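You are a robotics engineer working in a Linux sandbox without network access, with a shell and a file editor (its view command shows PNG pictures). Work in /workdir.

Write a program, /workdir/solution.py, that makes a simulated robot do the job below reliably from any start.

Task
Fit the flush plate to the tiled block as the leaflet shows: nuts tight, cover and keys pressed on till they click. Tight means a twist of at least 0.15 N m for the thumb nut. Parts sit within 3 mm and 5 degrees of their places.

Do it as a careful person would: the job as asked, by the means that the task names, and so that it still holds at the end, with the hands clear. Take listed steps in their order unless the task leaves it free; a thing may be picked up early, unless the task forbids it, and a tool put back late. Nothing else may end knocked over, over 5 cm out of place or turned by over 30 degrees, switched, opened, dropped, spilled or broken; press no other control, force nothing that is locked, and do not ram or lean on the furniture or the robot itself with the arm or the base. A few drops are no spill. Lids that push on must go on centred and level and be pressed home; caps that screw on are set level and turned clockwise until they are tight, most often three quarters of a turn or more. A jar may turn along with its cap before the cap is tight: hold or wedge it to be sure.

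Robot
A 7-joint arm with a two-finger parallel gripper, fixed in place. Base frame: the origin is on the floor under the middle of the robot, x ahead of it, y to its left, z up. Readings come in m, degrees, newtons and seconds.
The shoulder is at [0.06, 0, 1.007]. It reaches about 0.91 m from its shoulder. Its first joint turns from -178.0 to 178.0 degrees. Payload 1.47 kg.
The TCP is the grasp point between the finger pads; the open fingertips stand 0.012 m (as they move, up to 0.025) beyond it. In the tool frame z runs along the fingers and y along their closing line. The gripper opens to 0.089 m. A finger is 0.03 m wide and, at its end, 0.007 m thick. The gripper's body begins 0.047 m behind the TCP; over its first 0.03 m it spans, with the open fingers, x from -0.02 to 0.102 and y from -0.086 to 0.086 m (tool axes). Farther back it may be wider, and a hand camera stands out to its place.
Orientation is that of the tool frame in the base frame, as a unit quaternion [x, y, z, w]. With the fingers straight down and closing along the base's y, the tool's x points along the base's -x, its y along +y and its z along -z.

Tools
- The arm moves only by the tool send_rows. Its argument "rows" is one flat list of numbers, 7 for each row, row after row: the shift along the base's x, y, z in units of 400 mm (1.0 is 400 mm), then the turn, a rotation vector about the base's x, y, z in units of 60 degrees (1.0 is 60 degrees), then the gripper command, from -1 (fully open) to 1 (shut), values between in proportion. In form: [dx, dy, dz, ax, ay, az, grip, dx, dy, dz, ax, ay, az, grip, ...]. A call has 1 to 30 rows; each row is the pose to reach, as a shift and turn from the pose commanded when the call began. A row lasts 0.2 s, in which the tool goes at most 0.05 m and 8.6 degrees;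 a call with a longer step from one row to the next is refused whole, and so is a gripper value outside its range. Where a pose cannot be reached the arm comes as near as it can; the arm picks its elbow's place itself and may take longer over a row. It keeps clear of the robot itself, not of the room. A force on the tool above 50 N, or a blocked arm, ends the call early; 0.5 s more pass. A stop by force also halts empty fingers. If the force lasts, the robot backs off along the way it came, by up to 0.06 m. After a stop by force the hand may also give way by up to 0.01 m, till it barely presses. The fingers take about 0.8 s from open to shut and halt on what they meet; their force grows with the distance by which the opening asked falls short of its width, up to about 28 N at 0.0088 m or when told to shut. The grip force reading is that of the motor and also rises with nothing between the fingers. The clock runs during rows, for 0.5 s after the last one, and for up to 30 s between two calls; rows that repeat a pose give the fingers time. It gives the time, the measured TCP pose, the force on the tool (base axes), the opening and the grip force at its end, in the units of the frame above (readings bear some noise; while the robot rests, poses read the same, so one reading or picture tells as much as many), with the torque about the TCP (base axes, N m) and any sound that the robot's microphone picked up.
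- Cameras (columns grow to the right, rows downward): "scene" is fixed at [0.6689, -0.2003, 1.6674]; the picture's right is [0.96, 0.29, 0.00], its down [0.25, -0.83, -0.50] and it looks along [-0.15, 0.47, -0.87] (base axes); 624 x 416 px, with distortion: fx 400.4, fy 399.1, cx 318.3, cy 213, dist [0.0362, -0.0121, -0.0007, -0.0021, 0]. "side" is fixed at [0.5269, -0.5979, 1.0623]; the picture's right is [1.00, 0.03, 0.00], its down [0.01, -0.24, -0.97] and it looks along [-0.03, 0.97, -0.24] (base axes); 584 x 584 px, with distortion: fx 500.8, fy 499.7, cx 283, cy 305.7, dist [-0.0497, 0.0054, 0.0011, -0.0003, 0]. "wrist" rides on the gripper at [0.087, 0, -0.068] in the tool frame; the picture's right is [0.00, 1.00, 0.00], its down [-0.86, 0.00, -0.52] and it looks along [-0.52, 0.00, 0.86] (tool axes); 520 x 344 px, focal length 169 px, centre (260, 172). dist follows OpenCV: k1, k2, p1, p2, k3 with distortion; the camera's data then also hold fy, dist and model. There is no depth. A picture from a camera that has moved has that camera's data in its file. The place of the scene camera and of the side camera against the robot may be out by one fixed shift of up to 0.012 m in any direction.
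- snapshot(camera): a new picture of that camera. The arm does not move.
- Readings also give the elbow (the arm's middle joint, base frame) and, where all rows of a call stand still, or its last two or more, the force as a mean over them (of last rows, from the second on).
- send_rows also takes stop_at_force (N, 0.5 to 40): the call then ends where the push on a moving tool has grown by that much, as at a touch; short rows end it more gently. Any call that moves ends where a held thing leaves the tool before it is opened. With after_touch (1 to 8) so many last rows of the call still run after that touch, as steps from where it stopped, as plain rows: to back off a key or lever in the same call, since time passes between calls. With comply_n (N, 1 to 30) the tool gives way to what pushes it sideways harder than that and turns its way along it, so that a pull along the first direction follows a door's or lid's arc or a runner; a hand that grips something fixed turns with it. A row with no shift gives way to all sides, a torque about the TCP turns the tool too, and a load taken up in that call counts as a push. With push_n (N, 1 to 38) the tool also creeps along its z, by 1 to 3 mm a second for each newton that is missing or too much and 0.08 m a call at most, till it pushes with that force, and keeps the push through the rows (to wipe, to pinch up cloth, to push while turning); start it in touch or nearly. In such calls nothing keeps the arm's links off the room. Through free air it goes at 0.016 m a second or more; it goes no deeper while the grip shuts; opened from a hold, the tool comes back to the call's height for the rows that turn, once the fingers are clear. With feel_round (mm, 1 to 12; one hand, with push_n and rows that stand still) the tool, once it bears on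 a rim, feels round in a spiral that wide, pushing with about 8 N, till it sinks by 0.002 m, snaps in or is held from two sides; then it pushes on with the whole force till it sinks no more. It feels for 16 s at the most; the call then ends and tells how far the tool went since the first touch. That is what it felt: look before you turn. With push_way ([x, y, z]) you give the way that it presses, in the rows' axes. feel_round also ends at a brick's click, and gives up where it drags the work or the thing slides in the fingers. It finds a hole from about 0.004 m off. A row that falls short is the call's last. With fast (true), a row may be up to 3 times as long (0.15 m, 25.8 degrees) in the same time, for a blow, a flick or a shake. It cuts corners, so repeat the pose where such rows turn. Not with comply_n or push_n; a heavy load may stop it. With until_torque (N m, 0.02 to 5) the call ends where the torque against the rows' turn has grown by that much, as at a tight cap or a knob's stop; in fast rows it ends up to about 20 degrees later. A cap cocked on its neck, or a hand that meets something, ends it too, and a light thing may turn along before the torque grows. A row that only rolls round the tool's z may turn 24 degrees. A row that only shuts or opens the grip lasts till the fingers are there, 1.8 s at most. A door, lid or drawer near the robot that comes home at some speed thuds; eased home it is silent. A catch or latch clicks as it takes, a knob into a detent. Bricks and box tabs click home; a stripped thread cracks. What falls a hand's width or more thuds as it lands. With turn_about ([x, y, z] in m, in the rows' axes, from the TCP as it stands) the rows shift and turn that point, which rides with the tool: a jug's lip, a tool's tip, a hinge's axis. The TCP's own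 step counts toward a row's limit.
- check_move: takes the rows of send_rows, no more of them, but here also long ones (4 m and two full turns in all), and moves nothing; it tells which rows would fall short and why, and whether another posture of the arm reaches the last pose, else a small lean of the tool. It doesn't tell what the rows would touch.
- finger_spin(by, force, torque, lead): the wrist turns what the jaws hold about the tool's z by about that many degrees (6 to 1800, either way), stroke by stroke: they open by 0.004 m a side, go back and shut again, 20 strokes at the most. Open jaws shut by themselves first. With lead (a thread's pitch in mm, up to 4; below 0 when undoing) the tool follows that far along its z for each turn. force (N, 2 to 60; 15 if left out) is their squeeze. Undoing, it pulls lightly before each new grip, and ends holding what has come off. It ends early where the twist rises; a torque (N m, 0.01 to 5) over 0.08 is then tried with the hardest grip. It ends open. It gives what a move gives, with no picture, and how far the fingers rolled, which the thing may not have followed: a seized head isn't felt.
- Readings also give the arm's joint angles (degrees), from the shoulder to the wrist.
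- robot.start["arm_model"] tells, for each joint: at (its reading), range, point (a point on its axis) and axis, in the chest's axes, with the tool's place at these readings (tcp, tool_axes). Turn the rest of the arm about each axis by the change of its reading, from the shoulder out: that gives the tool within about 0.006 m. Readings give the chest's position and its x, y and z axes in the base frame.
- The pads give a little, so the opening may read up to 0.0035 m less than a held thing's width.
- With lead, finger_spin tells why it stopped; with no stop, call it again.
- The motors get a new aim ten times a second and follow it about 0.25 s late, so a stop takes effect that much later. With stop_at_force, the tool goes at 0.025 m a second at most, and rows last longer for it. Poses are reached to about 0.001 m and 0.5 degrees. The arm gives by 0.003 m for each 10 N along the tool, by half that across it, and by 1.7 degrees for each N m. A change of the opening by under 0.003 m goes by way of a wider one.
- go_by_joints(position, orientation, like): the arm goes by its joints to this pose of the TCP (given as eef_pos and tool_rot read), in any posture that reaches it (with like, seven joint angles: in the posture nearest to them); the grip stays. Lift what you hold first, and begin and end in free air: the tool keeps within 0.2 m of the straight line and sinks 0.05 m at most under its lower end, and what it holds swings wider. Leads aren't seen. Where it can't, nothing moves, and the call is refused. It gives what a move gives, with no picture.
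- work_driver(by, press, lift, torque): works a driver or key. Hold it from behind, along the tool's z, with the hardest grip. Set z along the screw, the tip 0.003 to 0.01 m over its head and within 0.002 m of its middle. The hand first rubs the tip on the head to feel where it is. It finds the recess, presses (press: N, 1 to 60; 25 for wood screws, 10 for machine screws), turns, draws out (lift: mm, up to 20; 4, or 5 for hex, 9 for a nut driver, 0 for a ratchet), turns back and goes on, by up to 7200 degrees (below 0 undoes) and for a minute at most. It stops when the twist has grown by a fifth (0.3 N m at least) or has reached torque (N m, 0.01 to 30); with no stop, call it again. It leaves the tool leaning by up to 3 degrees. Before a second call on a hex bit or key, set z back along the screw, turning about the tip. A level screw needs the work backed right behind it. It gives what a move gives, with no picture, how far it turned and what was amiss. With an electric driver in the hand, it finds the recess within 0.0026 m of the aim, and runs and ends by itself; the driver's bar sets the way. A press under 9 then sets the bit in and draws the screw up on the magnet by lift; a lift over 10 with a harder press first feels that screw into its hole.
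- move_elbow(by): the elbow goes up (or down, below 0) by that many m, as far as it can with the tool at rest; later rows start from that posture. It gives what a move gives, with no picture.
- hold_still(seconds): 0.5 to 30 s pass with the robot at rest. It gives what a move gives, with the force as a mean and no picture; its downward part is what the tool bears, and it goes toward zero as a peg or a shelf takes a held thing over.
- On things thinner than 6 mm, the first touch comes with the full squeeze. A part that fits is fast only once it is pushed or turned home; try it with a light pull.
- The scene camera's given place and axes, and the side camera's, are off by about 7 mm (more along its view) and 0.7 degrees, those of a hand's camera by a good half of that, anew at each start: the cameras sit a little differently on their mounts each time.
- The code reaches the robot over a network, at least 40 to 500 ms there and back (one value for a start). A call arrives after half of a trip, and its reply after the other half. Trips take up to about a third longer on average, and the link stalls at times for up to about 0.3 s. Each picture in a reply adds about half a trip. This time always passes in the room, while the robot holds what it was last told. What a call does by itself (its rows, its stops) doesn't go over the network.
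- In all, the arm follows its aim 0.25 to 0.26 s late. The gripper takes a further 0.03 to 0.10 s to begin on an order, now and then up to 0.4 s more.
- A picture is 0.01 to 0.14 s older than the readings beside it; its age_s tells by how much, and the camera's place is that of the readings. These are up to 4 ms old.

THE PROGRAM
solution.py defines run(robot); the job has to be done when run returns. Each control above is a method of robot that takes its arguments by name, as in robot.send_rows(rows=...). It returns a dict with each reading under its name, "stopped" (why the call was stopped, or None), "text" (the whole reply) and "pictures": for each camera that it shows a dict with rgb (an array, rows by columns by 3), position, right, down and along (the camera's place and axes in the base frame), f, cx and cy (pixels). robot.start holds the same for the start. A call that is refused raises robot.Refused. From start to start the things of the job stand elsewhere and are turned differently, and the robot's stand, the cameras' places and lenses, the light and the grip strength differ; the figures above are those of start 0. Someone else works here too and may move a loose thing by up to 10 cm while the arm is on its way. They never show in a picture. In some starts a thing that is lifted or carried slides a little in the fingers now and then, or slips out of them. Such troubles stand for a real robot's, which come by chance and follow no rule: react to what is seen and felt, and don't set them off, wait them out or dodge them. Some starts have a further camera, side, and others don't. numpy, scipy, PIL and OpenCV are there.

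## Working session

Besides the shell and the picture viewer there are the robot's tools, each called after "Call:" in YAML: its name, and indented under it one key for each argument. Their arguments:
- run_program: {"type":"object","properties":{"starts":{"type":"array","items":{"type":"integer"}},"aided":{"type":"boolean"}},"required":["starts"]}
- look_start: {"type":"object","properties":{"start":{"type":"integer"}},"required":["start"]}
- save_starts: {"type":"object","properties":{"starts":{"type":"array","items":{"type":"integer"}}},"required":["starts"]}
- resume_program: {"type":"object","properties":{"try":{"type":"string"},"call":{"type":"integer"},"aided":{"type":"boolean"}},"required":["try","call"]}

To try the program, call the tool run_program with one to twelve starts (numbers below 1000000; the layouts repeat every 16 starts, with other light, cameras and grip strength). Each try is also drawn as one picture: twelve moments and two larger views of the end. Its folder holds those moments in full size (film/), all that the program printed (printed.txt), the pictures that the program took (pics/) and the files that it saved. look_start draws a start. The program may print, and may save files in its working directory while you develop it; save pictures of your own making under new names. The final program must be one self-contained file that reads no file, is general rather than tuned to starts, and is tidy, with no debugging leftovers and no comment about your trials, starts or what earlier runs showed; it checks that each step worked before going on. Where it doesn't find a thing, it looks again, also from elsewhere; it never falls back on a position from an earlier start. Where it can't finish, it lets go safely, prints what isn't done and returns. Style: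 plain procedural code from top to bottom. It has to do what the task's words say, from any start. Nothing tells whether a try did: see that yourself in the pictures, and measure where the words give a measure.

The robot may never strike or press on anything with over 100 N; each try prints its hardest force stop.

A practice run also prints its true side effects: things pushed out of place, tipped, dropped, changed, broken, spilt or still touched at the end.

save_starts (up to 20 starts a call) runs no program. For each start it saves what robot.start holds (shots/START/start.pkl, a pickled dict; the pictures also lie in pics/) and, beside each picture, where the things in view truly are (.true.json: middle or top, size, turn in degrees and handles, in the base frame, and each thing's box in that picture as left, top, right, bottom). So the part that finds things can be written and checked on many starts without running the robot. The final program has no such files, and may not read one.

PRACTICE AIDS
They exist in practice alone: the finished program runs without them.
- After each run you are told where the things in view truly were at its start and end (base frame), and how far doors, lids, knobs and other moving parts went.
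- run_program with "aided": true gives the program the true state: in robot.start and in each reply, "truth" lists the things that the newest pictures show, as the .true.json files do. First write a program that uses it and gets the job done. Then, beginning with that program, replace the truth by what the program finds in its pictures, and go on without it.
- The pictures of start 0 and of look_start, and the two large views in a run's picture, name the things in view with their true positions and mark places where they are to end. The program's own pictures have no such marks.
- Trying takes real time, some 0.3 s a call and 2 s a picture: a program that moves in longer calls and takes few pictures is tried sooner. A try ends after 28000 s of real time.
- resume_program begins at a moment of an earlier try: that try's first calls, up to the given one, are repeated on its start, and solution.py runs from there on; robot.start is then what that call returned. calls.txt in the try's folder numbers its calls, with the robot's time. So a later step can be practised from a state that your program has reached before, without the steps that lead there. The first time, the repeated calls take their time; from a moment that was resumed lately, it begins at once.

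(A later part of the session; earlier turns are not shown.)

```bash
cd /workdir/dev; cat p8_work.py dbg.py x6.py mk.py tr.sh dv.py t10.py t19.py lay.py
```

```text
# ---------------------------------------------------------------- taking and carrying

def choose_plan(thing, goals):
    return plan_move(thing, thing["pose"], goals, True) or plan_staging(thing, goals)


def hover(thing, plan):
    """Brings the open hand to just over the place where it is to grip."""
    state["grip"] = plan["width"] + 2 * plan["spare"]
    travel(shifted(thing["pose"] @ plan["pose"], z=28), within=3)


def take(thing, goals):
    """Finds the thing, measures it from two sides and grips it; gives the plan that it follows."""
    kind = thing["kind"]
    views = [locate(thing)]
    hover(thing, choose_plan(thing, goals))
    views.append(snapshot())
    slack = (3, 3, 4, 8, 0, 4) if kind.endswith("rod") else (3, 3, 2, 2, 2, 0 if kind == "nut" else 3)
    T, quality = fit_thing(views, kind, thing["pose"], slack, (8, 5, 3, 2, 1.5, 1.5))
    near = fit_thing(views[1:], kind, T, (0.01,) * 6, (1.5, 1.5))[1]
    trace("refit", kind, T, quality, near)
    if min(quality, near) < 0.5:
        raise Trouble("the %s is not where it was" % kind)
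    thing["pose"] = T if lean(T) > 3 else pose(*T[:3, 3], heading(T[:, 0]))
    plan = choose_plan(thing, goals)
    trace("plan", plan["final"], plan["cost"], plan["spare"], f1(hand_angles(plan["pose"])), f1(plan["pose"][:3, 3]), plan["goal"])
    hover(thing, plan)
    target = thing["pose"] @ plan["pose"]
    go_exactly(shifted(target, z=16))
    feel_to(target, 5)
    if state["tool"][2, 3] > target[2, 3] + 1:
        feel_to(target, 4)
    trace("down", target)
    if gap(state["tool"], target)[0] > 3:
        raise Trouble("the fingers met something beside the %s" % kind)
    set_opening(0)
    if not -4 < state["opening"] - plan["width"] < 2.5:
        raise Trouble("the fingers did not close on the %s" % kind)
    seat = inv(plan["pose"])
    x, _, z = (inv(state["tool"]) @ thing["pose"] - seat)[:3, 3]
    state.update(held=(thing, shifted(seat, x, 0, z)), width=state["opening"], taken_at=state["tool"])
    if plan["final"] and see_hold()[1] < 0.55:
        raise Trouble("the fingers do not hold the %s as planned" % kind)
    return plan


def held_pose():
    return state["tool"] @ state["held"][1]


def tool_for(T):
    """The tool pose that puts the held thing at T."""
    return T @ inv(state["held"][1])


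def still_gripped():
    return state["opening"] > state["width"] - 3


def see_hold():
    """The held thing's pose in the tool's frame as a new picture shows it, and how well it matches."""
    thing, seat = state["held"]
    view = snapshot()
    axes = view["tool"] @ pose(*seat[:3, 3])
    fits = []
    for slide in (0, 4, 8, -4):
        fits.append(fit_thing([view], thing["kind"], view["tool"] @ pose(z=slide) @ seat, (1, 0.3, 2, 0.3, 3, 0.3),
                              (6, 4, 3, 2, 1.5, 1.5), axes))
        if fits[-1][1] > 0.7:
            break
    T, quality = max(fits, key=lambda fit: fit[1])
    trace("hold q", quality, "shift", f1((inv(view["tool"]) @ T - seat)[:3, 3]), "turn", f1(Rotation.from_matrix((inv(view["tool"]) @ T @ inv(seat))[:3, :3]).as_rotvec(degrees=True)), *held_truth(thing, view["tool"] @ seat))
    return inv(view["tool"]) @ T, quality


def check_hold():
    """Makes sure that the thing is still in the fingers, and notes it if it has slid there."""
    thing, seat = state["held"]
    if not still_gripped():
        raise Trouble("the %s slipped out of the fingers" % thing["kind"])
    seen, quality = see_hold()
    if quality < 0.5:
        raise Trouble("the %s has moved too far in the fingers" % thing["kind"])
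    across = np.linalg.norm(np.cross((seen - seat)[:3, 3], unit(seat[:3, 3] - MOUNT[:3, 3])))
    if across > 0.8 or gap(seen, seat)[1] > (3 if thing["kind"] in SMALL else 1):
        state["held"] = thing, seen
        trace("SLID", across)


def lift(height=14.0):
    go(shifted(state["aim"], z=height), stride=7)


def let_go(spare=3.0):
    state["held"][0]["pose"] = held_pose()
    state["held"] = None
    set_opening(state["width"] + 2 * spare)
    go_by_joints(shifted(state["tool"], z=12), state["reply"]["joint angles"])
    go(shifted(state["aim"], z=14))


def set_down(tool, place):
    """Lowers the held thing till it touches near that tool pose, and leaves it lying at place."""
    thing = state["held"][0]
    if gap(state["tool"], tool)[0] > 3:
        lift()
        travel(shifted(tool, z=20), within=3)
        feel_to(shifted(tool, z=-4), 3)
    trace("set down", held_pose())
    let_go()
    thing["pose"] = place


def recover(thing):
    """After a mishap: frees the hand, and puts what it still holds back where it lay."""
    note(state["robot"].hold_still(seconds=0.5))
    if state["held"] and still_gripped():
        set_down(state["taken_at"], thing["pose"])
    elif state["held"]:
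        place = held_pose()[:3, 3]
        state["held"] = None
        thing["pose"] = pose(*place[:2], floor_at(place, thing["kind"]) + HEIGHTS[thing["kind"]])
        lift(25)
    else:
        set_opening(min(max(state["grip"], state["opening"] + 5), FULL_OPENING))
        lift(30)


# ---------------------------------------------------------------- fitting the parts

def fitted_pose(kind):
    """The measured pose of a fitted part, level and facing the same way as the block."""
    local = inv(state["block"]) @ poses_of(kind)[0]
    return state["block"] @ pose(local[0, 3], local[1, 3], 0, wrap(2 * heading(local[:, 0])) / 2)


def seat_of(kind, x):
    """Where the part is to end."""
    base, y, z = SEATS[kind]
    return (state["block"] if base == "block" else fitted_pose(base)) @ pose(x, y, z, roll=-90 * kind.endswith("rod"))


def goals_for(kind, seat):
    """The poses at which the hand may leave the part, each with a cost."""
    if kind.endswith("rod"):
        return [(pose(*seat[:2, 3], seat[2, 3] + rise, azimuth(seat[:3, 3]) + 90 + yaw, 0, -90), abs(yaw) / 10 + rise / 3)
                for yaw in (0, 15, -15, 30, -30) for rise in (16, 20, 24)]
    if kind == "nut":
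        return [(seat @ pose(z=6, yaw=yaw), 0) for yaw in range(0, 360, 60)]
    return [(seat @ pose(yaw=yaw), 0) for yaw in range(0, 360, SYMMETRY[kind])]


def insert(kind, goal):
    """Lowers the held part into its place; where it catches, it lifts it, looks and feels again."""
    entry, enough = ENTRIES[kind]
    if kind.endswith("rod"):
        entry = state["block"][2, 3] + 35 - goal[2, 3]
    lift()
    travel(tool_for(shifted(goal, z=entry + 8)), within=3)
    for attempt in range(4):
        check_hold()
        go_exactly(tool_for(shifted(goal, z=entry + 1.5)))
        feel_to(tool_for(shifted(goal, z=-1.5)), 5)
        trace("lowered", held_pose())
        if attempt and held_pose()[2, 3] - goal[2, 3] > enough:
            push(6, 0.4, feel_round=2 + attempt)
            trace("felt", held_pose(), state["reply"]["text"].split("chest axes")[1][50:200].replace("\n", " "))
        if held_pose()[2, 3] - goal[2, 3] <= enough and still_gripped():
            return
        go(tool_for(shifted(goal, z=entry + 6)), stride=5)
    raise Trouble("the %s does not go into its place" % kind)


def press(point, force):
    """Presses on a point with the tips of the shut fingers."""
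    T = hand(point + (0, 0, finger_length(0)), heading(state["block"][:, 1]))
    state["grip"] = 0
    travel(shifted(T, z=14), within=3)
    go_exactly(shifted(T, z=2.5))
    push(min(force, 4), 1.2)
    push(force)
    trace("pressed", force)
    go(shifted(T, z=14), stride=7)


def clicked():
    return 2 * sum(sound in ("snap", "click") for sound in state["sounds"]) > len(state["sounds"])


def click_on(kind, seat):
    """Presses the part till it is heard to click."""
    for x, force in ((0, 6), (0, 10), (-12, 12), (12, 12), (0, 16)):
        if not clicked():
            press(apply(seat, (3.1 + 7 * x if kind == "cover" else x, 0, 0)), force + 4 * (kind == "cover"))
    if not clicked():
        raise Trouble("the %s does not click on" % kind)


def screw_down():
    """Turns the held nut down its stud till the twist has reached its mark twice in a row."""
    state["held"][0]["pose"] = held_pose()
    state["held"], tight = None, 0
    for _ in range(6):
        reply = note(state["robot"].finger_spin(by=90 if tight else 1440, force=15, torque=NUT_TORQUE, lead=1.0))
        state["grip"] = 34
        trace("spun", reply["fingers rolled"], f1(hand_angles(state["tool"])), reply["joint angles"][6])
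        if reply["stopped"] and "twist" not in reply["stopped"]:
            break
        tight = tight + 1 if reply["stopped"] and (abs(reply["fingers rolled"]) < 30 or not tight) else 0
        if tight == 2:
            return lift(25)
    raise Trouble("the nut does not get tight")


def measure_fit(thing, seat):
    """Measures the part from two sides; tells whether it sits in its place."""
    kind = thing["kind"]
    views = [snapshot()]
    state["grip"] = FULL_OPENING
    travel(camera_on(seat[:3, 3], 150, azimuth(seat[:3, 3]) + 40, 20))
    views.append(snapshot())
    slack = (2, 4, 2, 3, 0, 3) if kind.endswith("rod") else (2, 2, 3, 3, 3, 0 if kind == "nut" else 2)
    fits = [fit_thing(views, kind, start, slack, (5, 3, 2, 1.5, 1.5)) for start in (seat, thing["pose"])]
    thing["pose"], quality = max(fits, key=lambda fit: fit[1])
    off = inv(seat) @ thing["pose"]
    turn = 0 if kind == "nut" or kind.endswith("rod") else abs(wrap(2 * heading(off[:, 0])) / 2)
    tilt = np.degrees(np.arccos(min(1, off[1, 1]))) if kind.endswith("rod") else lean(off)
    trace("measured", kind, thing["pose"], quality, "off", f1(off[:3, 3]), turn, tilt); truth(kind, seat)
    return quality > 0.5 and np.linalg.norm(off[:3, 3]) < 2.2 and max(turn, tilt) < 4


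def fit_once(thing, seat):
    """One go at fitting the part; tells whether it then sits in its place."""
    kind = thing["kind"]
    plan = take(thing, goals_for(kind, seat))
    if not plan["final"]:
        set_down(tool_for(plan["goal"]), plan["goal"])
        return False
    state["sounds"] = []
    if kind != "nut" or np.linalg.norm((held_pose() - seat)[:2, 3]) > 4:
        insert(kind, plan["goal"])
    if kind == "nut":
        screw_down()
    else:
        if kind == "cover":
            push(10)
        let_go()
        if kind == "cover" or kind.endswith("key"):
            click_on(kind, seat)
    return measure_fit(thing, seat)


def fit_part(kind, x):
    seat = seat_of(kind, x)
    loose = [thing for thing in state["things"] if thing["kind"] == kind and not thing["fitted"]]
    thing = min(loose, key=lambda thing: np.inf if thing["pose"] is None else gap(thing["pose"], seat)[0])
    reason, shaken = "the %s does not sit in its place" % kind, False
    for _ in range(8):
        try:
            if shaken:
                recover(thing)
                shaken = False
            if fit_once(thing, seat):
                thing["fitted"] = True
                return
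        except (Trouble, state["robot"].Refused) as trouble:
            reason, shaken = str(trouble), True
            trace("TROUBLE", reason); truth(kind); give_up_early(reason)
    raise Trouble(reason)


def set_up(robot):
    start = robot.start
    kinds = ["board", "board", "holder"] + [kind for kind, _ in STEPS]
    state.update(robot=robot, arm=start["arm_model"], chest=pose(*(1000 * np.array(start["chest position"]))), mount=MOUNT,
                 calibrated=False, grip=FULL_OPENING, offsets=[np.zeros(3)], held=None, sounds=[],
                 things=[{"kind": kind, "pose": None, "fitted": False} for kind in kinds])
    note(start)


import pickle, time, traceback
_print = print
def print(*a, **k): _print(*a, file=open("trace.txt", "a"))
KEEP = ("mount", "calibrated", "block", "table", "grey", "tool", "aim", "grip", "opening", "things", "offsets", "held", "arm", "chest", "width")
class Logged:
    """dev only: logs calls and saves pictures"""
    def __init__(self, robot):
        self.robot, self.start, self.Refused, self.n = robot, robot.start, robot.Refused, 0
    def __getattr__(self, name):
        def call(**kw):
            try:
                r = getattr(self.robot, name)(**kw)
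            except self.Refused as e:
                open("log.txt", "a").write("REFUSED %s %s\n" % (name, e)); raise
            self.n += 1
            short = {k: (len(v) // 7 if k == "rows" else v) for k, v in kw.items()}
            with open("log.txt", "a") as f:
                f.write("#%d %s %s [%s]\n" % (self.n, name, short, state.get("tag")))
                if name != "snapshot":
                    f.write("   " + r["text"].split("truth")[0].replace("\n", " | ")[:1100] + "\n")
            if "heard" in r["text"]: print("   HEARD", self.n, name, r.get("heard"))
            if name == "snapshot":
                state["truth"] = r.get("truth")
                rec = dict(n=self.n, pic=r["pictures"][kw["camera"]], w=state["opening"], truth=r.get("truth"), tag=state.get("tag"), t=state["reply"]["time_s"], eef=state["reply"]["eef_pos"],
                           st={k: v for k, v in state.items() if k in KEEP})
                with open("shots.pkl", "ab") as f: pickle.dump(rec, f)
            return r
        return call
def f1(v): return np.round(np.asarray(v, float), 1).tolist()
def rel(T):
    L = inv(state["block"]) @ T
    return f1(L[:3, 3]), f1(Rotation.from_matrix(L[:3, :3]).as_euler("ZYX", degrees=True))
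def trace(*a):
    r = state["reply"]
    a = [("%s %s" % rel(x)) if isinstance(x, np.ndarray) and x.shape == (4, 4) else round(float(x), 2) if isinstance(x, (float, np.floating)) else x for x in a]
    print("#%d %.0fs" % (state["robot"].n, r["time_s"]), *a, "| tcp", rel(state["tool"])[0] if "block" in state else r["eef_pos"], "F", f1(state["force"]), "w", f1(state["opening"]), (r["stopped"] or "")[:40], r.get("heard", ""))
TN={"rocker":"rocker","guide plate":"guide plate","frame":"mounting frame","nut":"thumb nut","red rod":"push rod","blue rod":"push rod","cover":"cover plate","large key":"large flush key","small key":"small flush key"}
def tc(t): return 1000 * np.array(t["centre"]) + np.mean(state["offsets"], 0)
def truth(kind=None, near=None):
    for t in state.get("truth") or []:
        if (t["name"] == TN[kind] if kind else t["name"] in TN.values()) and (near is None or np.linalg.norm(tc(t) - near[:3, 3]) < 30):
            print("   truth", t["name"], f1(apply(inv(state["block"]), tc(t))), "yaw", f1(wrap(t["yaw"] - heading(state["block"][:, 0]))), "tilt", t["tilt"], "z", f1(1000 * np.array(t["foot_top_z"]) - 786))
def held_truth(thing, T):
    k = thing["kind"]
    mid = apply(T, {"rocker": (0, 0, -8), "guide plate": (0, 0, 3.1), "frame": (0, 0, 3.5), "nut": (0, 0, -5.5), "cover": (0, 0, -11.9)}.get(k, (0, 14, 0) if "rod" in k else (0, 0, -8)))
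    ts = [t for t in state.get("truth") or [] if t["name"] == TN[k]]
    if not ts: return ()
    t = min(ts, key=lambda t: np.linalg.norm(tc(t) - mid))
    return "TRUE", f1(state["tool"][:3, :3].T @ (tc(t) - mid)), "tilt", t["tilt"]
def give_up_early(reason):
    state.setdefault("troubles", []).append((state.get("step"), reason[:60]))
    if state["troubles"].count(state["troubles"][-1]) >= 3: raise RuntimeError("thrice: " + reason)
def save(label):
    d = {k: v for k, v in state.items() if k not in ("robot", "reply")}; d["n"] = state["robot"].n
    pickle.dump(d, open("state_%s_%d.pkl" % (label, d["n"]), "wb"))
def begin(robot, resume=None):
    robot = Logged(robot)
    if resume:
        state.update(pickle.load(open("/workdir/runs/" + resume, "rb")), robot=robot); robot.n = state["n"]
        aim = state["aim"]
        note(robot.start if "eef_pos" in robot.start else robot.hold_still(seconds=0.5), aim)
    else:
        set_up(robot)
RESUME = None
def run(robot):
    begin(robot, RESUME)
    try:
        if not RESUME:
            trace("block q", measure_block())
            survey(SURVEY)
            print("survey:", *["%s %s;" % (t["kind"], rel(t["pose"])[0] if t["pose"] is not None else None) for t in state["things"]])
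            state["step"] = 0
        while state["step"] < len(STEPS):
            kind, x = STEPS[state["step"]]; state["tag"] = kind; save("step%d" % state["step"])
            fit_part(kind, x); state["step"] += 1
        look_down(state["block"][:3, 3], 260); trace("END"); truth()
        _print("ALL DONE", state.get("troubles"))
    except Exception:
        print(traceback.format_exc()[-700:]); _print("FAILED step", state.get("step"), traceback.format_exc()[-150:], state.get("troubles"))
import glob,sys
def core(): return ''.join(open(f).read() for f in sorted(glob.glob('/workdir/dev/p[0-9]_*.py')))
if __name__=='__main__':
    open('/workdir/solution.py','w').write(core()+''.join(open('/workdir/dev/'+f).read() for f in sys.argv[1:]))
#!/bin/bash
# tr.sh run pattern n : trace lines from the first match on
sed -n "/$2/,\$p" /workdir/runs/$1/trace.txt | head -${3:-20} | sed 's/ | tcp/ |/; s/\.0\([],]\)/\1/g; s/, /,/g' | cut -c1-${4:-210}
import mk,pickle,json,time,glob,sys
exec(mk.core())
np.set_printoptions(precision=2,suppress=True,linewidth=200)
def shots(run):
    out=[]
    with open(f'/workdir/runs/{run}/shots.pkl','rb') as f:
        while True:
            try: out.append(pickle.load(f))
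            except EOFError: return out
def up(im,k): return cv2.resize(im,None,fx=k,fy=k,interpolation=cv2.INTER_CUBIC)
def bgr(v): return np.ascontiguousarray(np.clip(v['rgb'],0,255).astype(np.uint8)[:,:,::-1])
def grid(ims,n):
    h=max(i.shape[0] for i in ims); w=max(i.shape[1] for i in ims)
    ims=[cv2.copyMakeBorder(i,0,h-i.shape[0],0,w-i.shape[1],cv2.BORDER_CONSTANT) for i in ims]
    while len(ims)%n: ims.append(np.zeros_like(ims[0]))
    return np.vstack([np.hstack(ims[i:i+n]) for i in range(0,len(ims),n)])
def V(s,st=None):
    state.update(st or s['st']); return make_view(s['pic'],s['w'])
def f1(v): return np.round(np.asarray(v, float), 1).tolist()
def rel(T,B=None):
    L = inv(state["block"] if B is None else B) @ T
    return f1(L[:3, 3]), f1(Rotation.from_matrix(L[:3, :3]).as_euler("ZYX", degrees=True))
NAMES={'rocker':'rocker','push rod':'rod','guide plate':'guide plate','mounting frame':'frame','thumb nut':'nut','cover plate':'cover','large flush key':'large key','small flush key':'small key','rocker board':'board','key board':'board'}
def truths(S):
    T={}
    for s in S:
        for t in s['truth'] or []:
            if t['name'] in NAMES: T[t['name'],tuple(t['centre'])]=t
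    return list(T.values())
def tpose(t):
    c=np.array(t['centre'])*1000
    if t['name']=='push rod': return pose(*c,t['yaw'],0,-(t['tilt']-90))@pose(0,-14,0)
    k=NAMES[t['name']]; foot=t['foot_top_z'][0]*1000
    z={'guide plate':foot+4.7,'frame':foot+4,'board':749}.get(k,t['foot_top_z'][1]*1000)
    return pose(c[0],c[1],z,t['yaw'])
def draw(im,v,T,E,k=1,col=(0,0,255)):
    for p in project(v,apply(T,E[:,:3])): cv2.circle(im,tuple(((p+.5)*k).round().astype(int).tolist()),1 if k>1 else 0,col,-1)
from dv import *
S=shots(sys.argv[1]); want=[int(a) for a in sys.argv[3:]]
ims=[]
for s in S:
    if not want or s['n'] in want:
        im=up(bgr(V(s)),float(sys.argv[2])); cv2.putText(im,'%d %s'%(s['n'],s['tag']),(3,16),0,.6,(0,255,255),1); ims.append(im)
cv2.imwrite('/tmp/a.png',grid(ims,min(len(ims),int(2100/ims[0].shape[1]))))
from dv import *
ims=[]
for s in [s for s in shots(sys.argv[1]) if s['n'] in map(int,sys.argv[3:])]:
    v=V(s); kind=sys.argv[2]; th=[t for t in state['things'] if t['kind']==kind][0]
    T=(v['tool']@state['held'][1] if state['held'] else th['pose'])
    if not state['held'] and rel(T)[0][2]>0: T=state['block']@pose(*rel(T)[0][:2],7,roll=-90)
    for w in (v,tinted(v,kind)):
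        im=up(bgr(w),7); draw(im,v,T,silhouette(v,T,ROD,1),7,(0,255,0)); p=project(v,apply(T,(0,8,0))); ims.append(cv2.getRectSubPix(im,(330,400),(float(p[0]*7),float(p[1]*7))))
    print(s['n'],end=' ')
cv2.imwrite('/tmp/a.png',grid(ims,6))
from dv import *
BASE=pickle.load(open('/workdir/runs/022_start17/'+[f for f in sorted(__import__('os').listdir('/workdir/runs/022_start17')) if f.startswith('state_step0')][0],'rb'))
def layout(k):
    T={}
    for f in glob.glob(f'/workdir/shots/{k}/pics/*.true.json'):
        for t in json.load(open(f))['things']: T[t['name'],tuple(t['centre'])]=t
    for r in glob.glob(f'/workdir/runs/009_start{k+16}/shots.pkl'):
        for s in shots(r.split('/')[3])[:3]:
            for t in s['truth'] or []:
                if not any(n==t['name'] and np.linalg.norm(np.array(c)-t['centre'])<0.01 for n,c in T): T[t['name'],tuple(t['centre'])]=t
    for r in glob.glob(f'/workdir/runs/022_start{k+16}/shots.pkl'):
        for s in shots(r.split('/')[3])[:10]:
            for t in s['truth'] or []:
                if not any(n==t['name'] and np.linalg.norm(np.array(c)-t['centre'])<0.01 for n,c in T): T[t['name'],tuple(t['centre'])]=t
    T=list(T.values())
    state.update(BASE)
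    b=[t for t in T if t['name']=='tiled block'][0]
    B=pose(b['centre'][0]*1000,b['centre'][1]*1000,786,b['yaw'])
    if B[:2,1]@B[:2,3]<0: B=B@pose(yaw=180)
    things=[]; rods=['red rod','blue rod']
    for t in T:
        if t['name'] in NAMES:
            kind=rods.pop(0) if t['name']=='push rod' else NAMES[t['name']]
            things.append(dict(kind=kind,pose=tpose(t),fitted=False))
    boards=[t for t in things if t['kind']=='board']
    for x in (-295,295):
        if not any(abs(apply(inv(B),t['pose'][:3,3])[0]-x)<100 for t in boards): things.append(dict(kind='board',pose=B@pose(x,-20,-37),fitted=False))
    kb=max([t for t in things if t['kind']=='board'],key=lambda t:apply(inv(B),t['pose'][:3,3])[0])
    L=inv(B)@kb['pose']
    things.append(dict(kind='holder',pose=B@pose(L[0,3]+85,L[1,3]-45,-10),fitted=False))
    state.update(block=B,table=740.,things=things,held=None)
    return things
if __name__=='__main__':
  for k in map(int,sys.argv[1:]):
    things=layout(k); out=[]
    for kind,x in STEPS:
        loose=[t for t in things if t['kind']==kind and not t['fitted']]
        base,y,z=SEATS[kind]; seat=state['block']@pose(x,y,z,roll=-90*kind.endswith('rod'))
        if not loose: out.append(kind+':MISSING'); continue
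        th=min(loose,key=lambda t:gap(t['pose'],seat)[0])
        for flip in ((0,180) if kind.endswith('rod') else (0,)):
            th['pose']=th['pose']@pose(0,14,0)@pose(yaw=flip)@pose(0,-14,0)
            t0=time.time()
            try:
                p=choose_plan(th,goals_for(kind,seat)); r='%s%.0f'%('' if p['final'] else 'S',p['cost'])
            except Trouble: r='FAIL%s'%(rel(th['pose']),)
            out.append(kind[:3]+':'+r+('(%.0fs)'%(time.time()-t0) if time.time()-t0>3 else ''))
        th.update(pose=seat,fitted=True)
    print(k,*out,flush=True)
```

View /workdir/start0/pics/000_scene.png

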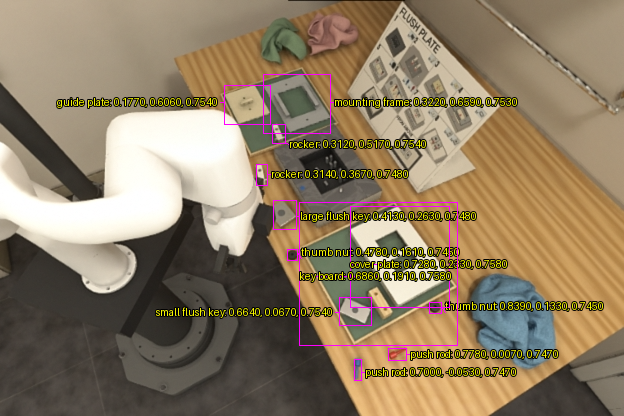

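```bash
cd /workdir/dev; ls /workdir/runs | tail -8; for r in 16 17 19 20 24 29; do echo "=== $r"; ls /workdir/runs/023_start$r | grep step6; ./tr.sh 023_start$r "locate red rod" 22 230; done
```

```text
022_start18
022_start19
023_start16
023_start17
023_start19
023_start20
023_start24
023_start29
=== 16
state_step6_181.pkl
#183 558s locate red rod [489.4,-98.8,-39.2] [-3.8,-0,-0.1] 2 0.92 | [459.8,-127,78.1] F [0.4,-0.4,-0.3] w 88.7  
#186 564s refit red rod [489.2,-98.8,-37.9] [-4.1,-0,-1.8] 0.88 0.76 | [488.4,-105.6,12] F [-0.3,0.7,-0.1] w 25.5  
#186 564s plan True 20.62 6 [-90,-18,0] [0,-6,22.9] [-25.6,0.3,31] [-178.7,0,-90] | [488.4,-105.6,12] F [-0.3,0.7,-0.1] w 25.5  
#190 569s down [488.7,-104.8,-15] [-94.1,18,-180] | [487.8,-105.2,-14.2] F [-0.2,0.7,0.1] w 25.5  
#192 570s hold q 0.69 shift [-0.4,0,7] turn [-0,-1.2,-0.1] TRUE [-0.2,0.2,1.5] tilt 91 | [488.8,-105.5,-14.1] F [-0,-0.1,0.2] w 13.3  
#197 581s hold q 0.74 shift [-1.1,-0,1.3] turn [0,2.5,0] TRUE [-0.8,0,-0] tilt 5 | [-25.6,-22.3,48.5] F [-0.5,-0.6,-0.8] w 13.3  
#200 584s lowered [-27,0.2,29] [-178.6,0,-90.1] | [-26.4,-23.6,35.7] F [0.3,0.2,0.3] w 13.3  
#208 594s measured red rod [-25.8,0.1,4.5] [-0.1,1.5,-84.1] 0.75 off [-0.3,2.5,-0.2] 0 6.09 | [-7.3,-23.4,60.8] F [-0.6,-0.4,0.2] w 88.6  
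   truth push rod [-25.5,-0.8,-7.2] yaw -163.9 tilt 0 z [-28,14]
#210 596s locate red rod [-25.9,0.1,4] [-0,1.6,-84.2] 1 0.84 | [-24.4,-38,75.4] F [-1,0,-0.4] w 88.6  
#210 596s TROUBLE there is no way to grip the red rod | [-24.4,-38,75.4] F [-1,0,-0.4] w 88.6  
   truth push rod [-25.5,-0.8,-7.2] yaw -163.9 tilt 0 z [-28,14]
   truth push rod [477.5,-181.8,-39.2] yaw -126.9 tilt 91 z [-47,-31]
#215 609s locate red rod [-26.2,0.1,3.5] [-0.1,1.5,-84.3] 1 0.82 | [-24.4,-37.7,78.5] F [-0.6,-0.5,-0.2] w 88.6  
#215 609s TROUBLE there is no way to grip the red rod | [-24.4,-37.7,78.5] F [-0.6,-0.5,-0.2] w 88.6  
   truth push rod [-25.5,-0.8,-7.2] yaw -163.9 tilt 0 z [-28,14]
   truth push rod [477.5,-181.8,-39.2] yaw -126.9 tilt 91 z [-47,-31]
#220 622s locate red rod [-26.2,0.1,3.3] [-0,1.8,-84.3] 1 0.87 | [-25.4,-39.4,75.2] F [-0.8,-0.2,0.3] w 88.6  
#220 622s TROUBLE there is no way to grip the red rod | [-25.4,-39.4,75.2] F [-0.8,-0.2,0.3] w 88.6  
   truth push rod [-25.5,-0.8,-7.2] yaw -163.9 tilt 0 z [-28,14]
   truth push rod [477.5,-181.8,-39.2] yaw -126.9 tilt 91 z [-47,-31]
red rod
=== 17
state_step6_154.pkl
#156 526s locate red rod [308.5,-111.8,-33.5] [81.9,0,-0.1] 2 0.92 | [277,-136.2,76.5] F [0,0.9,0.4] w 88.5  
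#160 533s refit red rod [308.7,-111.6,-32.4] [82.4,0,-2.1] 0.94 0.94 | [314.4,-112.5,18.5] F [-0.3,-0.3,0.2] w 25.9  
#160 533s plan True 20.29 6 [-90,-18,0] [0,-6,22.9] [-26.2,-0.1,27] [139.4,0,-90] | [314.4,-112.5,18.5] F [-0.3,-0.3,0.2] w 25.9  
#163 538s down [314.7,-112.4,-9.5] [-7.6,18,180] | [314.8,-112.2,-9.9] F [0.1,-0.4,0.1] w 25.9  
#165 539s hold q 0.78 shift [0.6,0,-0.7] turn [-0,1.3,-0] TRUE [0.1,0.4,0.8] tilt 91 | [314.7,-112.3,-9.9] F [0.2,-0.2,-0] w 13.4  
#167 544s TROUBLE it found no way there; nothing moved | [-41.7,-17.5,98.7] F [-0.7,-0.3,0.1] w 13.4  
   truth push rod [294.7,-110,-33.1] yaw 81.8 tilt 91 z [-41,-24]
   truth push rod [463.4,-194.5,-39.1] yaw 10.8 tilt 91 z [-47,-31]
#171 551s set down [309.3,-111.1,-32.5] [82.3,-0.3,0.1] | [315.3,-112,-10] F [-0.6,0.6,0.3] w 13.4 stopped in row 7: the force on the tool  
#176 557s locate red rod [309.1,-111.9,-32.5] [82.3,0,-0.1] 2 0.93 | [278,-135.3,77.2] F [0.5,0.3,0] w 88.9  
#178 560s refit red rod [309.3,-111.4,-31.9] [82.6,0,-2.2] 0.89 0.83 | [314.9,-113,18.4] F [-0.7,0,-0.2] w 25.4  
#178 560s plan True 20.28 6 [-90,-18,0] [0,-6,22.9] [-26.2,-0.1,27] [139.4,0,-90] | [314.9,-113,18.4] F [-0.7,0,-0.2] w 25.4  
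#181 564s down [315.2,-112.1,-9.1] [-7.4,18,180] | [314.8,-112.4,-8.9] F [0.7,0.6,-0.3] w 25.4  
#183 565s hold q 0.76 shift [-0.2,-0,0.5] turn [0,0.8,0.1] TRUE [-0.2,0.3,1.5] tilt 91 | [314.8,-112.4,-8.8] F [-0.3,0.2,-0.3] w 13.5  
#185 569s TROUBLE it found no way there; nothing moved | [-41.1,-17.3,99.1] F [0.5,1,0.1] w 13.5  
   truth push rod [294.7,-110,-33.1] yaw 81.8 tilt 91 z [-40,-25]
   truth push rod [463.4,-194.5,-39.1] yaw 10.8 tilt 91 z [-47,-31]
#189 578s set down [309.1,-112,-32] [82.6,0.5,0.1] | [314.7,-112.5,-8.9] F [-0.3,0.3,0.8] w 13.5 stopped in row 7: the force on the tool  
#194 583s locate red rod [308.6,-112.6,-32] [82.1,0,-0.1] 2 0.93 | [278.9,-135.3,76.3] F [0,0.4,0.3] w 88.8  
#196 586s refit red rod [308.6,-112.4,-31.8] [82.3,0,-2.6] 0.9 0.95 | [313.8,-113.4,18.7] F [-0.2,0.2,-0.1] w 25.7  
#196 586s plan True 20.29 6 [-90,-18,0] [0,-6,22.9] [-26.2,-0.1,27] [139.4,0,-90] | [313.8,-113.4,18.7] F [-0.2,0.2,-0.1] w 25.7  
#200 591s down [314.6,-113.2,-8.9] [-7.7,18,180] | [314.3,-113.4,-9] F [0,0.4,0] w 25.7  
=== 19
state_step6_168.pkl
#170 566s locate red rod [442.5,-145.3,-39.1] [3.9,-0,-0.1] 2 0.8 | [413.6,-174,76.4] F [0.3,1.2,0.4] w 88.5  
#172 572s refit red rod [442.9,-145.1,-38.9] [4.9,0,-1.8] 0.79 0.78 | [443.1,-150,12.6] F [-0.4,-1,-0.2] w 26.2  
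#172 572s plan True 20.32 6 [-90,-18,0] [0,-6,22.9] [-25.7,-0.3,31] [-178.7,0,-90] | [443.1,-150,12.6] F [-0.4,-1,-0.2] w 26.2  
#177 579s down [443.4,-151.1,-16] [-85.1,18,180] | [443.6,-151,-8.8] F [-0.4,-0.4,0.9] w 26.2 stopped in row 2: the force on the tool  
#177 579s TROUBLE the fingers met something beside the red rod | [443.6,-151,-8.8] F [-0.4,-0.4,0.9] w 26.2 stopped in row 2: the force on the tool  
   truth push rod [441.5,-131.3,-39.2] yaw 5.1 tilt 91 z [-47,-31]
   truth push rod [491.7,-86.6,-39.2] yaw -165.9 tilt 91 z [-47,-31]
#182 588s locate red rod [443,-145.7,-39] [4.8,0,-0.1] 2 0.81 | [415.4,-172.4,75.8] F [-0.1,0.4,-0.8] w 88.5  
#184 594s refit red rod [442.8,-145.6,-38.7] [4.8,0,-1.8] 0.81 0.78 | [443.6,-152.6,12.1] F [0.6,0.5,-0.9] w 26.0  
#184 594s plan True 20.32 6 [-90,-18,0] [0,-6,22.9] [-25.7,-0.3,31] [-178.7,0,-90] | [443.6,-152.6,12.1] F [0.6,0.5,-0.9] w 26.0  
#188 599s down [443.4,-151.6,-15.8] [-85.2,18,180] | [443.7,-151.5,-8.8] F [0.1,0,0.1] w 26.0 stopped in row 2: the force on the tool  
#188 599s TROUBLE the fingers met something beside the red rod | [443.7,-151.5,-8.8] F [0.1,0,0.1] w 26.0 stopped in row 2: the force on the tool  
   truth push rod [441.5,-131.3,-39.2] yaw 5.1 tilt 91 z [-47,-31]
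   truth push rod [491.6,-86.6,-39.2] yaw -165.9 tilt 91 z [-47,-31]
#193 608s locate red rod [443.1,-145.8,-38.8] [4.8,0,-0.1] 2 0.81 | [414.8,-173.1,76.4] F [-0.7,-0.4,0.8] w 88.8  
#195 614s refit red rod [443,-145.6,-38.7] [4.8,0,-2.1] 0.83 0.84 | [442.8,-150.4,12.1] F [1.5,-0.1,0.4] w 26.1  
#195 614s plan True 20.32 6 [-90,-18,0] [0,-6,22.9] [-25.7,-0.3,31] [-178.7,0,-90] | [442.8,-150.4,12.1] F [1.5,-0.1,0.4] w 26.1  
#200 620s down [443.5,-151.6,-15.8] [-85.2,18,180] | [443.5,-151.4,-8.7] F [-0.1,-0.6,0.8] w 26.1 stopped in row 2: the force on the tool  
#200 620s TROUBLE the fingers met something beside the red rod | [443.5,-151.4,-8.7] F [-0.1,-0.6,0.8] w 26.1 stopped in row 2: the force on the tool  
   truth push rod [441.5,-131.3,-39.2] yaw 5.1 tilt 91 z [-47,-31]
   truth push rod [491.6,-86.6,-39.2] yaw -165.9 tilt 91 z [-47,-31]
During handling of the above exception,another exception occurred:
=== 20
state_step6_205.pkl
#207 672s locate red rod [475.5,-104.3,-39.2] [59.7,-0,-0.1] 2 0.91 | [447.7,-126.4,76.8] F [-0.1,0.3,-0.7] w 88.7  
#209 682s refit red rod [475.1,-104.2,-39] [60.1,0,-2.5] 0.81 0.7 | [459.3,-96.8,11.9] F [-0.6,0,1.3] w 25.5  
#209 682s plan False 29.59 6 [-90,10,0] [0,3.8,21.7] [-230,-99.4,-33.2] [-165.2,0,0] | [459.3,-96.8,11.9] F [-0.6,0,1.3] w 25.5  
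#215 699s down [471.8,-102.3,-17.3] [-29.9,-10,180] | [472.2,-102.1,-17.6] F [0.4,0,0.2] w 25.5  
#220 711s set down [-231.3,-100.2,-33.6] [-165.2,0.3,0.1] | [-230.3,-104.5,-12.1] F [0.4,0.6,-0.2] w 13.9 stopped in row 7: the force on the tool  
#225 717s locate red rod [-231.5,-100,-33.3] [-166.1,-0,-0.1] 2 0.91 | [-219.6,-136.3,78] F [0,-0.1,0.2] w 88.8  
#228 722s refit red rod [-231.4,-99.8,-32.1] [-165.4,0,-1.5] 0.9 0.88 | [-232.6,-93.8,18.3] F [-1.1,0,0.6] w 26.6  
#228 722s plan True 19.78 6 [-90,-18,0] [0,-6,22.9] [-25.7,-0.7,31] [-174,0,-90] | [-232.6,-93.8,18.3] F [-1.1,0,0.6] w 26.6  
#232 728s down [-232.9,-94,-9.2] [104.6,18,180] | [-232.6,-94,-8.8] F [0.8,0.7,-0.4] w 26.6  
#234 730s hold q 0.94 shift [-0.4,0.2,-0.1] turn [-0,0.6,-0] TRUE [0.1,-0.2,-0.3] tilt 91 | [-232.6,-94,-8.6] F [-0.2,0.1,-0.2] w 13.6  
#239 740s hold q 0.67 shift [0.3,0.1,-0.6] turn [-0,4.1,-0] TRUE [-0.7,-0.4,-0.3] tilt 1 | [-21.8,-23.9,48.2] F [0.6,0.6,0.1] w 13.6  
#239 740s SLID 0.26 | [-21.8,-23.9,48.2] F [0.6,0.6,0.1] w 13.6  
#242 745s lowered [-25.4,-0.9,34.9] [-174,-0,-89.9] | [-23.2,-23.4,42] F [0.4,-0.4,0] w 13.6 stopped in row 2: the force on the tool  
#244 746s hold q 0.6 shift [-0.3,0,0.2] turn [0,-0.3,0] TRUE [-0.9,-0.2,-0.3] tilt 6 | [-24,-23,47.7] F [0.5,-0.1,-0.3] w 13.6  
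#247 751s lowered [-25.8,-0.5,35] [-174.1,0.1,-90.3] | [-23.6,-22.9,41.9] F [-0.7,0.4,0.7] w 13.6 stopped in row 2: the force on the tool  
#248 758s felt [-28.4,1.7,16.2] [-174.2,0.7,-90.4] 0]] stopped in row 2: it sank and bears again,or is held from two sides; the commanded pose is now the measured one | [-26.3,-20.8,23.1] F [0.2,-0.2,4.3] w 13.6 stopped in row 2: 
#256 771s measured red rod [-26.1,0.3,4.6] [-0.1,0.2,-91.8] 0.77 off [-0.5,2.4,1] 0 1.84 | [-9.9,-24.2,61.8] F [-0.9,1,0.5] w 88.8  
   truth push rod [-26,0.5,-7] yaw -164.9 tilt 0 z [-28,14]
#258 774s locate red rod [-26.2,0.4,4.1] [-0.1,0.3,-91.8] 1 1.0 | [-32.6,-38.8,74.6] F [-0.3,-0.9,-0.2] w 88.8  
#258 774s TROUBLE there is no way to grip the red rod | [-32.6,-38.8,74.6] F [-0.3,-0.9,-0.2] w 88.8  
   truth push rod [-26,0.5,-7] yaw -164.9 tilt 0 z [-28,14]
   truth push rod [345.5,-105.6,-33] yaw 83.1 tilt 91 z [-41,-25]
=== 24
state_step6_161.pkl
#163 522s locate red rod [140.1,55.6,-39] [-29,0,0] 1 0.66 | [138.6,17.8,75.2] F [-0.2,0.3,0.6] w 88.9  
#165 528s refit red rod [140.2,55.2,-43] [-28.4,-0,-2.7] 0.38 0.07 | [151.4,55.1,18.6] F [0.4,-0.7,0.8] w 30.1  
#165 528s TROUBLE the red rod is not where it was | [151.4,55.1,18.6] F [0.4,-0.7,0.8] w 30.1  
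   truth push rod [146.7,66.9,-38.5] yaw 155.6 tilt 91 z [-47,-31]
   truth push rod [392.5,-100.9,-32.5] yaw -119.4 tilt 91 z [-41,-25]
#170 535s locate red rod [140.1,55.8,-39] [-28.9,0,0] 1 0.62 | [140.7,15.7,75.9] F [0.9,-0.5,0.1] w 88.6  
#172 540s refit red rod [140.1,55.5,-41.8] [-28.7,-0,-0.7] 0.38 0.1 | [151,55.9,18.3] F [0.3,-0.5,0.8] w 29.7  
#172 540s TROUBLE the red rod is not where it was | [151,55.9,18.3] F [0.3,-0.5,0.8] w 29.7  
   truth push rod [146.6,66.9,-38.5] yaw 155.6 tilt 91 z [-47,-31]
   truth push rod [392.4,-100.9,-32.5] yaw -119.4 tilt 91 z [-41,-25]
#177 547s locate red rod [139.8,55.2,-39] [-28.4,0,0] 1 0.62 | [139.8,16.4,75.8] F [0.1,-0.5,-0.1] w 89.0  
#179 553s refit red rod [139.8,55.1,-41] [-28.3,0,0.6] 0.35 0.06 | [151.3,53,17.2] F [0,-0.4,0] w 30.0  
#179 553s TROUBLE the red rod is not where it was | [151.3,53,17.2] F [0,-0.4,0] w 30.0  
   truth push rod [146.6,66.9,-38.5] yaw 155.6 tilt 91 z [-47,-31]
   truth push rod [392.4,-100.9,-32.5] yaw -119.4 tilt 91 z [-41,-25]
here it was

During handling of the above exception,another exception occurred:

Traceback (most recent call last):
  File "solution.py",line 1294,in run
    fit_part(kind,x); state["step"] += 1
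=== 29
state_step6_175.pkl
#177 570s locate red rod [144.4,76.4,-39] [-77.7,0,0] 1 0.41 | [133.7,40.7,75.4] F [0.8,0.3,-0.2] w 89.1  
#177 570s TROUBLE there is no way to grip the red rod | [133.7,40.7,75.4] F [0.8,0.3,-0.2] w 89.1  
   truth push rod [157,79.5,-33.7] yaw -82.9 tilt 104 z [-49,-20]
   truth push rod [138.2,-85.3,-38.7] yaw 175.1 tilt 91 z [-47,-31]
#182 584s locate red rod [144.3,76.4,-39] [-77.4,-0,0] 2 0.8 | [132.7,38,76.5] F [1.4,0,-0.2] w 89.1  
#182 584s TROUBLE there is no way to grip the red rod | [132.7,38,76.5] F [1.4,0,-0.2] w 89.1  
   truth push rod [157,79.5,-33.7] yaw -82.9 tilt 104 z [-49,-20]
   truth push rod [138.2,-85.3,-38.7] yaw 175.1 tilt 91 z [-47,-31]
#187 599s locate red rod [144.4,76.5,-38.9] [-77.2,-0,0.1] 2 0.78 | [132.9,40,76.3] F [-0.2,-1,0.6] w 89.1  
#187 599s TROUBLE there is no way to grip the red rod | [132.9,40,76.3] F [-0.2,-1,0.6] w 89.1  
   truth push rod [157,79.5,-33.7] yaw -82.9 tilt 104 z [-49,-20]
   truth push rod [138.2,-85.3,-38.7] yaw 175.1 tilt 91 z [-47,-31]
red rod

During handling of the above exception,another exception occurred:

Traceback (most recent call last):
  File "solution.py",line 1294,in run
    fit_part(kind,x); state["step"] += 1
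    ~~~~~~~~^^^^^^^^^
  File "solution.py",line 1207,in fit_part
    trace("TROUBLE",reason); truth(kind); give_up_early(reason)
```

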